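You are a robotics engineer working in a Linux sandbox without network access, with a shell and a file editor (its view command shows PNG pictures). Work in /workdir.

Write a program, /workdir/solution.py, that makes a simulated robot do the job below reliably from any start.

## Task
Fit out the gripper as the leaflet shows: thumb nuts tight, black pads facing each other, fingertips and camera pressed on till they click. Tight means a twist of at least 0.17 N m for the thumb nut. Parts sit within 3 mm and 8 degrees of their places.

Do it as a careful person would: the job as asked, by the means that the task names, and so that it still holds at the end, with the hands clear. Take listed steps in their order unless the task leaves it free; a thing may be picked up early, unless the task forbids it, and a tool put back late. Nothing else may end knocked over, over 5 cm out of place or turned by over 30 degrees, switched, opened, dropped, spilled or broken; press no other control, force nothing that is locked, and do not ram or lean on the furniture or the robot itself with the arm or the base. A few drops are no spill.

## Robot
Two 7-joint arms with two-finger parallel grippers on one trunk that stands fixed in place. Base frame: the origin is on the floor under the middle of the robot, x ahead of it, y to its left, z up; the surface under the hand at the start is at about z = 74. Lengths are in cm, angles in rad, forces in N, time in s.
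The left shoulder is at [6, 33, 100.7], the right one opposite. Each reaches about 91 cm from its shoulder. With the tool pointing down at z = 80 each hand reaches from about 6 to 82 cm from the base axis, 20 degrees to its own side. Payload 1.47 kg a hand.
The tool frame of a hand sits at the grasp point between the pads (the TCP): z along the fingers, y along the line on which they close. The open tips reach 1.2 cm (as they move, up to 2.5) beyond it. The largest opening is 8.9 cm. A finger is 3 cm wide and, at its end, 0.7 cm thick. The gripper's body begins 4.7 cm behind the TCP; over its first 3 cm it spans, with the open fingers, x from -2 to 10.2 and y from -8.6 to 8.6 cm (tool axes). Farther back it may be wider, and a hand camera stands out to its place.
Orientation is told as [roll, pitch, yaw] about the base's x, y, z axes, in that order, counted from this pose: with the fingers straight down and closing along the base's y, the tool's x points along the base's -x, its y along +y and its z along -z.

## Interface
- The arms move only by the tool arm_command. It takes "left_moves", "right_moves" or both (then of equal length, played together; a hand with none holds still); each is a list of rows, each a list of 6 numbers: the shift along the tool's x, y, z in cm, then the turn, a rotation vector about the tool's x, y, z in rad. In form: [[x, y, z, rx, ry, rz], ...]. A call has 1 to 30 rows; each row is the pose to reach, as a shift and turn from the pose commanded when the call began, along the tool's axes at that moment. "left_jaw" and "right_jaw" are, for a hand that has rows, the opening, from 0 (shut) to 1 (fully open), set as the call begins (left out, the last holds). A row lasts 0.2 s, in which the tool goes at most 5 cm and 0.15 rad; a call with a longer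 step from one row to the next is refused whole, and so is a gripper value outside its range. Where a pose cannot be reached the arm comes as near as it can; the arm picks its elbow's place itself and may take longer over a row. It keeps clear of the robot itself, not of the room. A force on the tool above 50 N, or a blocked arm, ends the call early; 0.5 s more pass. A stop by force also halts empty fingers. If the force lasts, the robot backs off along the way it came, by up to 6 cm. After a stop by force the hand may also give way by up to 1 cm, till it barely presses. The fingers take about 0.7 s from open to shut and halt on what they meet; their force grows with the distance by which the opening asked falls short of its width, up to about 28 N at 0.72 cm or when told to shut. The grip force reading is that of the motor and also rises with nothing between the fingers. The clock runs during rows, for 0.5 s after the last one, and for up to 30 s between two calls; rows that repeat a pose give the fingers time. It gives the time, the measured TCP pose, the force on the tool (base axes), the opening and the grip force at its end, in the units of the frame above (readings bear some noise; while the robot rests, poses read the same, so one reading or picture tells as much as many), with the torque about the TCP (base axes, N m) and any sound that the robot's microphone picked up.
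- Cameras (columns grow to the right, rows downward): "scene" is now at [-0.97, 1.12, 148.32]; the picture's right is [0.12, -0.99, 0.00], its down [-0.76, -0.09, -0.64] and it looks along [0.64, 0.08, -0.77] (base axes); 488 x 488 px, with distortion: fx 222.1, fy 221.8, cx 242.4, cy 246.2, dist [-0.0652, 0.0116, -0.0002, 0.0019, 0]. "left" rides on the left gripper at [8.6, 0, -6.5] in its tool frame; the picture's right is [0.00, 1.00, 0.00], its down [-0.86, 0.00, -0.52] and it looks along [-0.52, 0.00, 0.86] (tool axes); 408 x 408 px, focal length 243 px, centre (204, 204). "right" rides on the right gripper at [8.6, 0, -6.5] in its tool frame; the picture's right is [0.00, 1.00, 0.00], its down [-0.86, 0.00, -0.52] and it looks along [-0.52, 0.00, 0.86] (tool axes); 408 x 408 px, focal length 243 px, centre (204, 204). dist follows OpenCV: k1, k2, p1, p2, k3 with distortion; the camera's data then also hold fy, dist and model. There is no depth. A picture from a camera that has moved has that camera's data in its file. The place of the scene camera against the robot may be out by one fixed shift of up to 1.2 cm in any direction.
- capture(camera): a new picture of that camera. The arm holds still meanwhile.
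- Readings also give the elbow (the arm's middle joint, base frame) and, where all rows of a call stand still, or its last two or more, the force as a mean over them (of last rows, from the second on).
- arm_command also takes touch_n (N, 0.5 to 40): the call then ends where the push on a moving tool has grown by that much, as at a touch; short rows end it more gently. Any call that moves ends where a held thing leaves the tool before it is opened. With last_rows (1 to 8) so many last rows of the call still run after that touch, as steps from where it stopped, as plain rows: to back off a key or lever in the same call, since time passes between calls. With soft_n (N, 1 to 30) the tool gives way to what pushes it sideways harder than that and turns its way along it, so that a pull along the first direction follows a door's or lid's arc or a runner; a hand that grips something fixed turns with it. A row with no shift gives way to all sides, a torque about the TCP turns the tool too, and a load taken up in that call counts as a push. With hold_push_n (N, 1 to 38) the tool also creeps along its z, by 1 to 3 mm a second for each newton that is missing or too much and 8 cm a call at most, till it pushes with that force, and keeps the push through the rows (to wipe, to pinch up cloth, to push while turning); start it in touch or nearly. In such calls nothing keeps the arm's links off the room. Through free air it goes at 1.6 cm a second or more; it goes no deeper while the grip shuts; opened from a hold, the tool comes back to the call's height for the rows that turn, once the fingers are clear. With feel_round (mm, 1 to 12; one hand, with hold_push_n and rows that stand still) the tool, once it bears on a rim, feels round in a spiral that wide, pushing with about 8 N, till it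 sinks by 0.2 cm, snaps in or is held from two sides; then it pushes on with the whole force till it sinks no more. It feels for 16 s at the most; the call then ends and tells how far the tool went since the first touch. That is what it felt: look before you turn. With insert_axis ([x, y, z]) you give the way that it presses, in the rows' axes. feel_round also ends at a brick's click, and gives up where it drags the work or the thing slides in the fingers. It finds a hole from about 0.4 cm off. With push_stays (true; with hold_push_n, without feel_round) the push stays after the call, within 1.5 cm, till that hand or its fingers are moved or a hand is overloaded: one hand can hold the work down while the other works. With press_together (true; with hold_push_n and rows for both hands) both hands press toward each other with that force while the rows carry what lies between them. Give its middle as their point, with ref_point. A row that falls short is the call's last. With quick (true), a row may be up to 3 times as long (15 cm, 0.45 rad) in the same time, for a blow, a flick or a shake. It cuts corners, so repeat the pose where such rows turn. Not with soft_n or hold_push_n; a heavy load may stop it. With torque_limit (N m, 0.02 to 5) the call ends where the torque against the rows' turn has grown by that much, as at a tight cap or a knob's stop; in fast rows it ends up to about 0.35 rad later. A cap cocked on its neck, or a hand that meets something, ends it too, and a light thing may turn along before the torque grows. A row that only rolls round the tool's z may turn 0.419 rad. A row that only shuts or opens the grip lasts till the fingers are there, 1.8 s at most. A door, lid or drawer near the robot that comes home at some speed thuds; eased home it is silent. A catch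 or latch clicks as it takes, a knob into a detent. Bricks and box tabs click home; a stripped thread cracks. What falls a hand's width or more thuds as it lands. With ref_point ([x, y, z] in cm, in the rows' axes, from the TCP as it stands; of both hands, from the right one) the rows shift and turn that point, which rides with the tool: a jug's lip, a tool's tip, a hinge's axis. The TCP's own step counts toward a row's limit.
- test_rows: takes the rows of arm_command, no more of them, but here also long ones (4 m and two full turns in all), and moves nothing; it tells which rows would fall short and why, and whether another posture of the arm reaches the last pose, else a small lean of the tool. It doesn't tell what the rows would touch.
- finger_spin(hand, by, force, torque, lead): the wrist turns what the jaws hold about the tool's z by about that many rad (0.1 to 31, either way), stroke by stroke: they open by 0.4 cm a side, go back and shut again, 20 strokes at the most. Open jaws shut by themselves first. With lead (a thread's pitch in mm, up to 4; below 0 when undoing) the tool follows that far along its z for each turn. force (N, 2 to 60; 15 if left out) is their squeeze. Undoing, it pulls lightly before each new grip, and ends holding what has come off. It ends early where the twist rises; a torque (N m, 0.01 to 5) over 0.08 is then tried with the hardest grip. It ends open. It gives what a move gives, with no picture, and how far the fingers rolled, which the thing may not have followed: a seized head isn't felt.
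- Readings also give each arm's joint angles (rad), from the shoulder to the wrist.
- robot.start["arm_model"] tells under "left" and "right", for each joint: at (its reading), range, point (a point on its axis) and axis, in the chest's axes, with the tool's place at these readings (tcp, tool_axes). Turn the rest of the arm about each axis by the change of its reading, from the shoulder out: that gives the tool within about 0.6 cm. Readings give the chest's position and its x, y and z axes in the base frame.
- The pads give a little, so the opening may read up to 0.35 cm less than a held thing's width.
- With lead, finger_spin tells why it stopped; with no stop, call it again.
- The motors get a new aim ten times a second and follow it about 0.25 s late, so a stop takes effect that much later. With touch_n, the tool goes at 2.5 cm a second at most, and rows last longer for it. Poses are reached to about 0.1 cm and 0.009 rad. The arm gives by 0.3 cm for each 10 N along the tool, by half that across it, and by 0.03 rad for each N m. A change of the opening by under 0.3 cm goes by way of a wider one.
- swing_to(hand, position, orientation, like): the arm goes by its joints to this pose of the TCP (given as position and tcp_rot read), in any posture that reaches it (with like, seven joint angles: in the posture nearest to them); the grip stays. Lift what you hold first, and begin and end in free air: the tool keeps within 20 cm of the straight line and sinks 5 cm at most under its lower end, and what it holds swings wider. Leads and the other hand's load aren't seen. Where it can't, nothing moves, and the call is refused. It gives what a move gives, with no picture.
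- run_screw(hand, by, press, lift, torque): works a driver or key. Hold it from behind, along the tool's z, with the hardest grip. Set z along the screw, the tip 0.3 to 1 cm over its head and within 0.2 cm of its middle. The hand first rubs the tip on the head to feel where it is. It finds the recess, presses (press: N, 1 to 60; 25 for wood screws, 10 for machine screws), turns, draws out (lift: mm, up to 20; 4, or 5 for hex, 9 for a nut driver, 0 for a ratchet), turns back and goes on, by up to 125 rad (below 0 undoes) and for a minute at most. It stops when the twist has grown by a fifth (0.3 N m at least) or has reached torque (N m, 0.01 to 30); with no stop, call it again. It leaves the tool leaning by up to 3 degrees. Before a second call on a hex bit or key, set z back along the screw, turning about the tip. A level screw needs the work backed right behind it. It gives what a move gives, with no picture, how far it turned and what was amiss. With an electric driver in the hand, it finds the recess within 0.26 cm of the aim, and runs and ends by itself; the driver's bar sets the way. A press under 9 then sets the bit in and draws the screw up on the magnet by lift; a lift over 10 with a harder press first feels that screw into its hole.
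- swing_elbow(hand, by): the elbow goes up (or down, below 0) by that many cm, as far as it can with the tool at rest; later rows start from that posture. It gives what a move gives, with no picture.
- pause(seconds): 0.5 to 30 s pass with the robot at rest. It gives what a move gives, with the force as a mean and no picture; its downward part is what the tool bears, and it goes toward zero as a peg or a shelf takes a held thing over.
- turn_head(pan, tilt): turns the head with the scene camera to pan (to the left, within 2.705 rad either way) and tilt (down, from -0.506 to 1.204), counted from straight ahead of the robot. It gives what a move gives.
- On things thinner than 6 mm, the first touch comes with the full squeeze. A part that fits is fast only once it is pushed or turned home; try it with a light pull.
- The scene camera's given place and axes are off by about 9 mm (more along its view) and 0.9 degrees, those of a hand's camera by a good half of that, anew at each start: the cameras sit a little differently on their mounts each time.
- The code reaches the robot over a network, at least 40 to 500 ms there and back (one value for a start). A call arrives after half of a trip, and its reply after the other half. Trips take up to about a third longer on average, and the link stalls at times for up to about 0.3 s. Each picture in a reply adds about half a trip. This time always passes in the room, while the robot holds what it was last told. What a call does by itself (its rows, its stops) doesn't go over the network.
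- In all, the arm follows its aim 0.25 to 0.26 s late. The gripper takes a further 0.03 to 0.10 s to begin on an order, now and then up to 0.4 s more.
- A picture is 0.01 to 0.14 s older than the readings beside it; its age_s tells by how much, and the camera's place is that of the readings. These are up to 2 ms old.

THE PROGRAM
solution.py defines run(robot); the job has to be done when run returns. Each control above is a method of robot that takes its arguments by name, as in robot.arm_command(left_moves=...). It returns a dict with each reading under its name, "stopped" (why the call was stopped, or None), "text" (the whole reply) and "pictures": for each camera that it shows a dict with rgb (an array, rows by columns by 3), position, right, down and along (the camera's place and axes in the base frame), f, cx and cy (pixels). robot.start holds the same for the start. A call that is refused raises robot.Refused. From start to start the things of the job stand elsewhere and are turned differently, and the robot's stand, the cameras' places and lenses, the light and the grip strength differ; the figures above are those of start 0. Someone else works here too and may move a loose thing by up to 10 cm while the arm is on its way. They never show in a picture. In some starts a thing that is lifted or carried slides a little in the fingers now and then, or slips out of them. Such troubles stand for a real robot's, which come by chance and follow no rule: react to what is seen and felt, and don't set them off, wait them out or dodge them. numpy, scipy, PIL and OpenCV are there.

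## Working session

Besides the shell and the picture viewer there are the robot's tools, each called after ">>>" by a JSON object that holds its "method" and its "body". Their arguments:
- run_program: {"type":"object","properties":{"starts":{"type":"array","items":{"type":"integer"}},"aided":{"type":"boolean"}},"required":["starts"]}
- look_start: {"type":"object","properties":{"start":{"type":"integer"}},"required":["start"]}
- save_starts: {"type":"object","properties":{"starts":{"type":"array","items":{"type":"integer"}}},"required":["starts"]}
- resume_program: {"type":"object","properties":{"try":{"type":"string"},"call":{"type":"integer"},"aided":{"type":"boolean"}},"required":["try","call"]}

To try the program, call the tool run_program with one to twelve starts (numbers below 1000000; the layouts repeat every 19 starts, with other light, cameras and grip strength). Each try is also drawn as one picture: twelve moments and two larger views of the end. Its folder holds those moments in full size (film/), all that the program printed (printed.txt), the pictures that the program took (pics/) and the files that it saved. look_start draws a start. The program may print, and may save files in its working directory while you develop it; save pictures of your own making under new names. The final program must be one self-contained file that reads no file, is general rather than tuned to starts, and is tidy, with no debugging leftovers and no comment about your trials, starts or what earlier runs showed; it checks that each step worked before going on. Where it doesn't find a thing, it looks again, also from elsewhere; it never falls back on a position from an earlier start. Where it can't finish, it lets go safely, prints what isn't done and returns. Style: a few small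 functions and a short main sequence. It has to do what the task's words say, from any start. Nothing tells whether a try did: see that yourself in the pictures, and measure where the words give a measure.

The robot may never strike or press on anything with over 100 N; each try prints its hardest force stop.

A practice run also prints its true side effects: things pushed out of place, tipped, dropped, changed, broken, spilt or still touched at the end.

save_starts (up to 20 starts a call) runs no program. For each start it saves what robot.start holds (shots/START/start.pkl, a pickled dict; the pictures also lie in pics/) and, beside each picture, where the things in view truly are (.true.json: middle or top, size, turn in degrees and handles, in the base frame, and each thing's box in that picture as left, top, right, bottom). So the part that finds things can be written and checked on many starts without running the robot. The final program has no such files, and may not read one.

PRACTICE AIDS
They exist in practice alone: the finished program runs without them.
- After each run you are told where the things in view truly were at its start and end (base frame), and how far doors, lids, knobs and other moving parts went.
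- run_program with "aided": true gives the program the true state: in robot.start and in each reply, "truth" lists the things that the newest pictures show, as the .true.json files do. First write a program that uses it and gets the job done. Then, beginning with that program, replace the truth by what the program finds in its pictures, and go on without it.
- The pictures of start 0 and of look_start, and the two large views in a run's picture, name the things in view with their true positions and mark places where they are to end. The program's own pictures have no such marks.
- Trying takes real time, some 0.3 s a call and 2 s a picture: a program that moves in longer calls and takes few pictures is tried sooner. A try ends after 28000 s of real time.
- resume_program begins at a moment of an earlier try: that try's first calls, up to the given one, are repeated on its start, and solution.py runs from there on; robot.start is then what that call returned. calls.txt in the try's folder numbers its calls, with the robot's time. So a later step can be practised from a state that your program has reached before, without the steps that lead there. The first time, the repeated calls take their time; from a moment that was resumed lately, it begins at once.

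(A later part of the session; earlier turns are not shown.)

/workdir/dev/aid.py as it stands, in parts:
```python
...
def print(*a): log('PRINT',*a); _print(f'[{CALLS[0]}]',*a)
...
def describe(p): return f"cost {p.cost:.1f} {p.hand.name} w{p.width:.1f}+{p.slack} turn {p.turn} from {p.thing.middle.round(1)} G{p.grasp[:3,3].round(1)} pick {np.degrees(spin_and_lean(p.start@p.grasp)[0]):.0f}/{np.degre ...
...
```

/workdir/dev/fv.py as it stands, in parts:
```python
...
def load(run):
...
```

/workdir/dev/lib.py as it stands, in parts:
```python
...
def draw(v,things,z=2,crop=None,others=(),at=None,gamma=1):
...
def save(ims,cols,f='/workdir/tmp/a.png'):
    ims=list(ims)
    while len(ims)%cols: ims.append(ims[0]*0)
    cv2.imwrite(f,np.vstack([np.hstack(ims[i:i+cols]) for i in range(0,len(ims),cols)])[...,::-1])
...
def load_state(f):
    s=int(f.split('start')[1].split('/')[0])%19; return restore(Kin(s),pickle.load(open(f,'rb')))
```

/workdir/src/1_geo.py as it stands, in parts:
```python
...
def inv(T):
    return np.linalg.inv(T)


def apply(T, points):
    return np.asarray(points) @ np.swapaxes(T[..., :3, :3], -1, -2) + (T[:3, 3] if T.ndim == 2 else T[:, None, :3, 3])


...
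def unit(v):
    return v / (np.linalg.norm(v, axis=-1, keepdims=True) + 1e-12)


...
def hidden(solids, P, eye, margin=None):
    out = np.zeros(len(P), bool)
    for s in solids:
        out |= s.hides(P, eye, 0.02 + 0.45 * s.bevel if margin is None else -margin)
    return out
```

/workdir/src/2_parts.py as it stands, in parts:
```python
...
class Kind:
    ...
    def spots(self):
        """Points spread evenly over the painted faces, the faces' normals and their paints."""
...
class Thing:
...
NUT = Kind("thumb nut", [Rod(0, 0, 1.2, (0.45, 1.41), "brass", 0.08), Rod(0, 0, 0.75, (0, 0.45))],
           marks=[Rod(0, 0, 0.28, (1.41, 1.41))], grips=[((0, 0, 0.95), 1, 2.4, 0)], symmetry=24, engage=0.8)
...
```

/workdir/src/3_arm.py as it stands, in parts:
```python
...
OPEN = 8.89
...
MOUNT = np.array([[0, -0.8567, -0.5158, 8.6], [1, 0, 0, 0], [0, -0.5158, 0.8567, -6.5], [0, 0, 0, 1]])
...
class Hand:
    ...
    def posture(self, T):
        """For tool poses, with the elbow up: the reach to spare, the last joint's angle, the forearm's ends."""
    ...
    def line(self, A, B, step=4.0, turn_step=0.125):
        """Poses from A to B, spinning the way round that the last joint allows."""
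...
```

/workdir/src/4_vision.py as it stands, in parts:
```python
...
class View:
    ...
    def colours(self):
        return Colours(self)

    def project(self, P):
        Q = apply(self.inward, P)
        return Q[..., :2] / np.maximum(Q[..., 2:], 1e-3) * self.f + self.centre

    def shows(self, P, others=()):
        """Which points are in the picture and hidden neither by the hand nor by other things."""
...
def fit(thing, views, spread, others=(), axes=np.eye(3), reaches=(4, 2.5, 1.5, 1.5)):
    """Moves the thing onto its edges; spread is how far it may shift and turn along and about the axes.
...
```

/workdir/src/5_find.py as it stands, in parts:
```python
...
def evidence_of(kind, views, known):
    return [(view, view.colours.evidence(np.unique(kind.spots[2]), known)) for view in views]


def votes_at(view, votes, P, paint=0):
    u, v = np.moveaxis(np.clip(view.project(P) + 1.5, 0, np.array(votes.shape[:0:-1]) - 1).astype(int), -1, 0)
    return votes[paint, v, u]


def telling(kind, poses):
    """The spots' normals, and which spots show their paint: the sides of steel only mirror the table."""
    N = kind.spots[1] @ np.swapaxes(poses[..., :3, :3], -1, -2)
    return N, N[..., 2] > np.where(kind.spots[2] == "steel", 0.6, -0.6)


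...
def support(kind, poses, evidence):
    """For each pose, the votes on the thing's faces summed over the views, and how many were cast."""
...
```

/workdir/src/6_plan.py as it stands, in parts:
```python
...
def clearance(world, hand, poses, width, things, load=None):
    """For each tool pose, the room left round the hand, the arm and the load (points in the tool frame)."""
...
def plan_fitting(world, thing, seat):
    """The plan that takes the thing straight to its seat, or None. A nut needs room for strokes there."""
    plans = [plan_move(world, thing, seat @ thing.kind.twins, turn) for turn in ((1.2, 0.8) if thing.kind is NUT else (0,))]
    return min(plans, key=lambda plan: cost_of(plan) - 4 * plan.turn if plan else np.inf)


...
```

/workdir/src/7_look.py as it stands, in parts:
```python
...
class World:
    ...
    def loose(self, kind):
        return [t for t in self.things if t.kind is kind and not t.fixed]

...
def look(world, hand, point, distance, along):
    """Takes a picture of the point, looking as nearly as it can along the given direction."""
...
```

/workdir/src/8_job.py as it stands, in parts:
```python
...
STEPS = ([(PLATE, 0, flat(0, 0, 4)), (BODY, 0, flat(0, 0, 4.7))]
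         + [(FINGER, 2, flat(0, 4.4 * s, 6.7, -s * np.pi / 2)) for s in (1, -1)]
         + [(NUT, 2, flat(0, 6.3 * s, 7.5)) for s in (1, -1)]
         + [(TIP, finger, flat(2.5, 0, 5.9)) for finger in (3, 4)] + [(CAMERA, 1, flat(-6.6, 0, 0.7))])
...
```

```bash
cd /workdir/runs; cut -c1-170 024_start59/log.txt | awk '$1>=968' | grep -v -E "refit|support|seat #|TRUTH" | head -70
```

```text
 992 1777    hold #152 q 0.58 0.79 moved [ 0.49  0.   -0.39] [ 0.003  0.382 -0.003] w 2.63
 992 1777 PRINT Trying again: the fingertip sits badly in the fingers
1000 1792    hold #154 q 0.69 0.69 moved [-0.02 -0.    0.09] [0.001 0.019 0.   ] w 2.63
1002 1795    arm_co: row 5 (left hand): touch;  F [-0.7, 1.1, 2.8] Tz 0.0 w 2.63
1002 1795   let go F [-0.7  1.1  2.8] w 2.63
1007 1802 PRINT Trying again: the fingertip is not where it was
1008 1803 == state 8
1019 1826   find fingertip 3 1.12 ('#156', array([47.9, 12.2, 75.4]), array([-0.  ,  0.  , -1.18]))
1020 1828 == state 8 fingertip
1020 1828  pick fingertip cost 8.2 left w2.6+1.8 turn 0 from [47.9 12.2 75.4] G[0.7 0.  3. ] pick 113/30 place -90/30
1028 1838 PRINT Trying again: the fingertip is not where it was
1029 1840 == state 8
1040 1862   find fingertip 3 1.18 ('#159', array([47.9, 12.2, 75.4]), array([-0.  ,  0.  , -1.18]))
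1041 1865 == state 8 fingertip
1041 1865  pick fingertip cost 8.7 left w2.6+1.8 turn 0 from [47.9 12.2 75.4] G[0.9 0.  3.4] pick 112/30 place -90/30
1049 1876 PRINT Trying again: the fingertip is not where it was
1050 1877 == state 8
1072 1912   find fingertip 3 1.15 ('#162', array([47.9, 12.2, 75.4]), array([-0.  ,  0.  , -1.18]))
1073 1915 == state 8 fingertip
1073 1915  pick fingertip cost 8.7 left w2.6+1.8 turn 0 from [47.9 12.2 75.4] G[0.9 0.  3.4] pick 112/30 place -90/30
1081 1925 PRINT Trying again: the fingertip is not where it was
1082 1926 == state 8
1093 1948   find fingertip 3 1.13 ('#165', array([47.9, 12.3, 75.4]), array([-0.  ,  0.  , -1.17]))
1094 1951 == state 8 fingertip
1094 1951  pick fingertip cost 8.7 left w2.6+1.8 turn 0 from [47.9 12.3 75.4] G[0.9 0.  3.4] pick 113/30 place -90/30
1102 1961 PRINT Trying again: the fingertip is not where it was
1103 1963 == state 8
1125 1998   find fingertip 3 1.13 ('#168', array([47.9, 12.2, 75.4]), array([-2.61,  1.75, -0.  ]))
1126 2001 == state 8 fingertip
1126 2001 PRINT shift fingertip
1126 2001  pick fingertip cost 1.2 left w2.6+1.8 turn 0.0 from [47.9 12.2 75.4] G[-0.  0.  0.] pick 113/0 place 162/0
1139 2018    hold #172 q 0.37 0.61 moved [-0.93  0.    0.35] [ 0.005  0.233 -0.005] w 2.6
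1141 2023    arm_co: row 7 (left hand): touch;  F [0.4, 0.1, 0.9] Tz -0.05 w 2.6
1141 2023   let go F [0.4 0.1 0.9] w 2.6
1147 2030 == state 8 fingertip
1147 2030 PRINT shift fingertip
1147 2030  pick fingertip cost 1.0 left w2.6+1.8 turn 0.0 from [48.2 11.9 75.4] G[-0.  0.  0.] pick 162/0 place 132/0
1164 2053    hold #177 q 0.68 0.68 moved [-0.12 -0.   -0.02] [-0.   -0.09  0.  ] w 2.57
1166 2057    arm_co: row 8 (left hand): touch;  F [0.1, -0.1, 1.3] Tz -0.01 w 2.57
1166 2057   let go F [ 0.1 -0.1  1.3] w 2.57
1171 2064 PRINT Trying again: the fingertip is not where it was
1172 2065 == state 8
1202 2112   find fingertip 3 1.21 ('#179', array([ 52.4, -16.5,  75.4]), array([ 0.  , -0.  , -0.81]))
1203 2115 == state 8 fingertip
1203 2115  pick fingertip cost 11.3 right w2.6+1.8 turn 0 from [ 52.4 -16.5  75.4] G[-1.4  0.   3. ] pick 133/50 place -90/50
1225 2156    hold #183 q 0.87 0.87 moved [ 0.02 -0.   -0.06] [-0.001  0.014  0.001] w 2.61
1228 2158    hold #185 q 0.82 0.82 moved [-0.01  0.    0.01] [-0.    -0.001  0.   ] w 2.61
1230 2162    arm_co: heard: snap | row 10 (right hand): touch;  F [-1.7, -1.8, 1.2] Tz 0.01 w 2.61
1230 2162   inserted [-0.    0.   -0.01] [ 0.006 -0.001 -0.001]
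1230 2162   let go F [-1.7 -1.8  1.2] w 2.61
1235 2169   seated [71.735  4.577 91.246] [-0.    -0.     1.548]
1236 2171 == state 9 wrist camera
1236 2171  pick wrist camera cost 4.6 right w4.4+1.8 turn 0 from [44.5 -7.1 75.4] G[0.2 0.  2.9] pick 175/10 place 0/10
1253 2202    hold #194 q 0.65 0.65 moved [-0.01 -0.01 -0.03] [-0.002 -0.008 -0.002] w 4.37
1256 2205    hold #196 q 0.74 0.74 moved [ 0.01  0.01 -0.01] [-0.001 -0.001 -0.001] w 4.37
1258 2209    arm_co: heard: snap | row 8 (right hand): touch;  F [-4.2, -1.5, 1.9] Tz -0.28 w 4.37
1258 2209   inserted [-0.07  0.09  0.04] [ 0.    -0.002 -0.006]
1258 2209   let go F [-4.2 -1.5  1.9] w 4.37
1263 2216   seated [65.24   6.342 78.664] [ 0.    -0.    -3.121]
1268 2224 END
```

```bash
cd /workdir/dev; cat > t18.py <<'E'
from lib import *
w=load_state('/workdir/runs/024_start62/state_604.pkl')
h=w.hands[1]; print(h.aim, h.roll, w.walls[0].T[:3,3])
st=pickle.load(open('/workdir/runs/024_start62/state_604.pkl','rb')); print(st['hands'][1]['joints'])
kind,sup,seat=STEPS[5]
t=w.loose(NUT)[0]; p=plan_fitting(w,t,w.fitted[sup].T@seat); print(describe(p))
import lib
def tr(world,hand,T,width=None):
    print(T,hand.posture(T)[:2],clearance(w,hand,[hand.aim,T],OPEN,w.things))
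    P=np.array(hand.line(hand.aim,T,1.5,.08)); print(hand.posture(P)[0],hand.posture(P)[1],clearance(w,hand,P,OPEN,w.things)); raise SystemExit
lib.travel=tr
look(w,h,t.middle,24,(p.start@p.grasp@MOUNT)[:3,2])
E
python3 t18.py
```

```text
[[ -0.391  -0.921   0.     35.   ]
 [ -0.921   0.391   0.    -33.   ]
 [  0.      0.     -1.    102.   ]
 [  0.      0.      0.      1.   ]] -1.9720000000000004 [  0.    -48.     74.017]
[-0.22  -0.661  0.166  2.452  0.105  1.346  1.861]
cost 7.1 right w2.4+0.9 turn 1.2 from [ 46.5 -28.   74.8] G[0.8 0.  3.1] pick 139/20 place -89/20
[[  0.651  -0.707   0.275  45.059]
 [ -0.651  -0.707  -0.275 -26.564]
 [  0.389   0.     -0.921  89.189]
 [  0.      0.      0.      1.   ]] (np.float64(5.3529490074855595), np.float64(-1.309143132238506)) [3.    2.021]
[9.088 8.532 8.007 7.518 7.066 6.655 6.288 5.966 5.694 5.474 5.307 5.197 5.145 5.153 5.222 5.353] [-1.924 -1.877 -1.83  -1.784 -1.738 -1.693 -1.649 -1.607 -1.565 -1.524 -1.485 -1.447 -1.41  -1.375 -1.341 -1.309] [3.    2.761 2.427 2.122 1.853 1.622 1.435 1.293 1.201 1.161 1.173 1.238 1.357 1.529 1.751 2.021]
```

```bash
cd /workdir/dev; cat > t19.py <<'E'
from fv import *
ims=[]
F,V,view,get=load('024_start63'); t,vs,o=get(117)
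for v in vs:
    c=v.project(t.middle); im=cv2.getRectSubPix((v.rgb*255).astype(np.uint8),(60,60),tuple(float(x) for x in c)); ims.append(np.ascontiguousarray(cv2.resize(im,None,fx=5,fy=5,interpolation=cv2.INTER_CUBIC)[::-1,::-1]))
F,V,view,get=load('024_start59')
for k in (157,158):
    t,vs,o=get(k); v=vs[-1]; print(F[k]['tag'])
    ims.append(draw(v,[t],2,300,o))
save(ims,4)
E
python3 t19.py; grep -E "#15[5-8] " ../runs/024_start59/log.txt
```

```text
refit
refit
1007 1802    refit #155 0.69 [-0.21  0.51 -0.85] [0.002 0.003 0.021]
1025 1836    refit #157 0.90 [ 0.1   0.   -0.03] [-0.   -0.    0.02]
1028 1838    refit #158 0.66 [-0.07  0.35 -0.18] [0.048 0.021 0.004]
```

View /workdir/tmp/a.png

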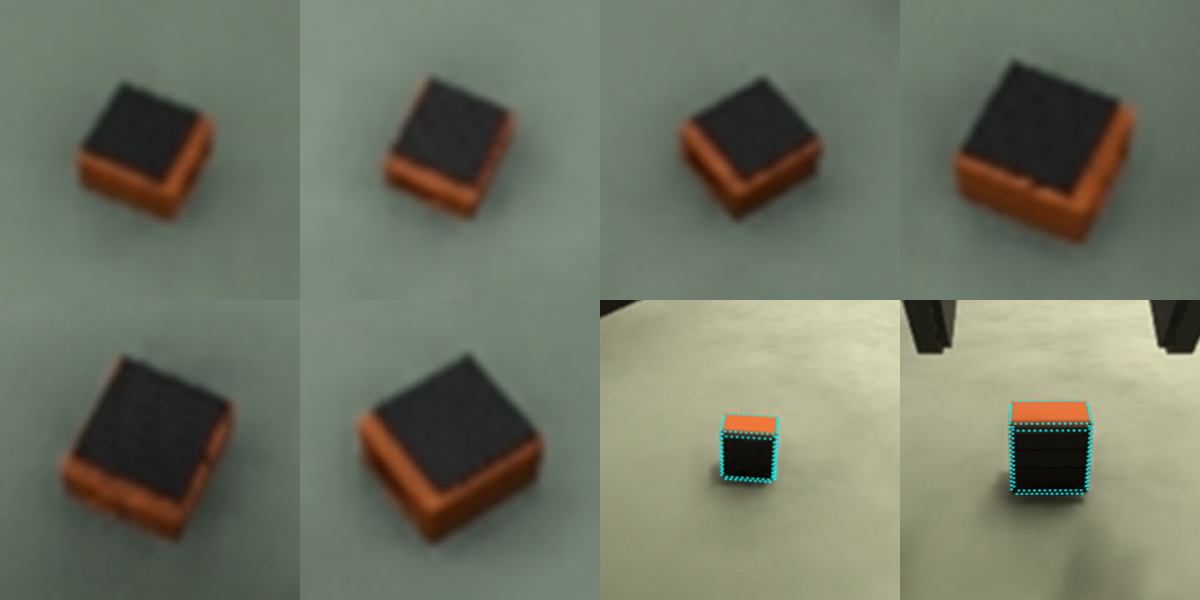

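```bash
cd /workdir/dev; cat > t20.py <<'E'
# colour statistics per paint over all logged refits
from fv import *
rows=[]
for run in sorted(glob.glob('/workdir/runs/024_*')):
    run=os.path.basename(run)
    if not os.path.exists(f'/workdir/runs/{run}/fits.pkl'): continue
    F,V,view,get=load(run)
    for k,f in enumerate(F):
        if f['tag']!='refit' or len(f['views'])!=1: continue
        t,vs,o=get(k); v=vs[0]; kind=t.kind
        e=fit(Thing(kind,t.T),[v],(1e-3,)*6,o,reaches=(1.5,))
        if e<.5: continue
        ev=evidence_of(kind,[v],o); s,c=support(kind,t.T[None],ev)
        P=apply(t.T,kind.spots[0]); N,cnt=telling(kind,t.T); ok=cnt&((N*unit(v.eye-P)).sum(1)>.3)&v.shows(P,o)&~hidden(kind.solids,kind.spots[0]+.1*kind.spots[1],apply(inv(t.T),v.eye))
        uv=v.project(P).round().astype(int); out=''
        for i,p in enumerate(np.unique(kind.spots[2])):
            m=ok&(kind.spots[2]==p)
            if m.sum()>8:
                vv=votes_at(v,ev[0][1],P[m],i).mean()
                if vv<.3: out+=f" | {p} {vv:.2f} tint {np.median(v.colours.tint[uv[m,1],uv[m,0]],0).round(2)} rgb {np.median(v.rgb[uv[m,1],uv[m,0]],0).round(2)}"
        if s[0]/(c[0]+.5)<.3: print(run[-2:],k,kind.name,f'e {e:.2f} c {s[0]/(c[0]+.5):.2f}',out,'table',v.hand.table_tint.round(2))
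E
python3 t20.py | cut -c1-220
```

```text
59 71 thumb nut e 0.77 c 0.11  | brass 0.16 tint [ 0.12 -0.3   0.2 ] rgb [0.95 0.85 0.44] table [-0.06 -0.16 -0.49]
59 72 thumb nut e 0.80 c -0.13  | brass -0.13 tint [ 0.07 -0.25  0.28] rgb [1.   1.   0.62] table [-0.06 -0.16 -0.49]
59 74 thumb nut e 0.78 c 0.13  | brass 0.19 tint [ 0.12 -0.33  0.12] rgb [0.99 0.85 0.43] table [-0.06 -0.16 -0.49]
59 75 thumb nut e 0.78 c -0.21  | brass -0.21 tint [ 0.06 -0.22  0.31] rgb [1.   1.   0.65] table [-0.06 -0.16 -0.49]
59 77 thumb nut e 0.80 c 0.15  | brass 0.21 tint [ 0.13 -0.37  0.14] rgb [0.98 0.85 0.47] table [-0.06 -0.16 -0.49]
59 78 thumb nut e 0.82 c -0.16  | brass -0.16 tint [ 0.06 -0.24  0.29] rgb [1.   1.   0.65] table [-0.06 -0.16 -0.49]
59 80 thumb nut e 0.78 c 0.18  | brass 0.26 tint [ 0.14 -0.4   0.08] rgb [0.96 0.82 0.37] table [-0.06 -0.16 -0.49]
59 81 thumb nut e 0.80 c -0.20  | brass -0.20 tint [ 0.06 -0.22  0.31] rgb [1.   1.   0.66] table [-0.06 -0.16 -0.49]
59 83 thumb nut e 0.79 c 0.14  | brass 0.21 tint [ 0.13 -0.36  0.09] rgb [0.99 0.85 0.44] table [-0.06 -0.16 -0.49]
59 84 thumb nut e 0.80 c -0.19  | brass -0.19 tint [ 0.07 -0.23  0.33] rgb [1.   1.   0.63] table [-0.06 -0.16 -0.49]
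59 86 thumb nut e 0.78 c 0.17  | brass 0.24 tint [ 0.14 -0.34  0.12] rgb [0.95 0.83 0.38] table [-0.06 -0.16 -0.49]
59 87 thumb nut e 0.82 c -0.24  | brass -0.25 tint [ 0.06 -0.17  0.3 ] rgb [1.   1.   0.67] table [-0.06 -0.16 -0.49]
59 89 thumb nut e 0.80 c 0.10  | brass 0.15 tint [ 0.12 -0.33  0.16] rgb [0.98 0.86 0.45] table [-0.06 -0.16 -0.49]
59 90 thumb nut e 0.81 c -0.09  | brass -0.09 tint [ 0.09 -0.25  0.35] rgb [1.   0.96 0.61] table [-0.06 -0.16 -0.49]
59 96 thumb nut e 0.77 c 0.04  | brass 0.07 tint [ 0.09 -0.25  0.22] rgb [1.   0.94 0.55] table [-0.06 -0.16 -0.49]
59 97 thumb nut e 0.78 c 0.13  | brass 0.17 tint [ 0.11 -0.33  0.25] rgb [1.   0.93 0.54] table [-0.06 -0.16 -0.49]
59 106 thumb nut e 0.76 c -0.58  | brass -0.78 tint [0.06 0.08 0.29] rgb [1.   1.   0.94] table [-0.06 -0.16 -0.49]
59 149 fingertip e 0.65 c 0.21  | black 0.30 tint [ 0.13  0.04 -1.59] rgb [0.1  0.09 0.07] table [-0.01 -0.2  -0.46]
59 150 fingertip e 0.70 c 0.28  table [-0.01 -0.2  -0.46]
59 155 fingertip e 0.57 c 0.09  | orange -0.65 tint [ 0.16 -0.   -0.77] rgb [0.22 0.19 0.14] table [-0.01 -0.2  -0.46]
59 157 fingertip e 0.72 c 0.25  table [-0.01 -0.2  -0.46]
59 158 fingertip e 0.67 c 0.17  | black 0.24 tint [ 0.08  0.   -1.92] rgb [0.07 0.06 0.04] table [-0.01 -0.2  -0.46]
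59 160 fingertip e 0.64 c 0.24  table [-0.01 -0.2  -0.46]
59 161 fingertip e 0.59 c 0.21  table [-0.01 -0.2  -0.46]
59 163 fingertip e 0.69 c 0.27  table [-0.01 -0.2  -0.46]
59 164 fingertip e 0.57 c 0.18  | black 0.29 tint [ 0.08 -0.   -1.93] rgb [0.07 0.06 0.05] table [-0.01 -0.2  -0.46]
59 166 fingertip e 0.70 c 0.25  table [-0.01 -0.2  -0.46]
59 167 fingertip e 0.56 c 0.18  | black 0.30 tint [ 0.09 -0.   -1.91] rgb [0.07 0.06 0.04] table [-0.01 -0.2  -0.46]
59 173 fingertip e 0.59 c 0.24  | black 0.23 tint [ 0.08  0.01 -1.92] rgb [0.08 0.07 0.05] table [-0.01 -0.2  -0.46]
59 178 fingertip e 0.59 c 0.02  | black -0.21 tint [ 0.07 -0.05 -1.87] rgb [0.07 0.06 0.04] table [-0.01 -0.2  -0.46]
62 44 gripper finger e 0.66 c 0.14  | steel 0.12 tint [-0.04  0.19  0.43] rgb [1.   1.   0.95] table [ 0.05 -0.23 -0.44]
62 47 gripper finger e 0.66 c 0.18  | steel 0.10 tint [-0.04  0.19  0.47] rgb [1.   1.   0.95] table [ 0.05 -0.23 -0.44]
62 52 gripper finger e 0.57 c 0.17  | steel 0.13 tint [-0.02  0.2   0.45] rgb [1.   0.98 0.93] table [ 0.05 -0.23 -0.44]
62 55 gripper finger e 0.59 c 0.17  | steel 0.11 tint [-0.04  0.19  0.45] rgb [1.   1.   0.95] table [ 0.05 -0.23 -0.44]
62 60 gripper finger e 0.69 c 0.26  | steel 0.21 tint [-0.03  0.17  0.46] rgb [1.   0.99 0.92] table [ 0.05 -0.23 -0.44]
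```

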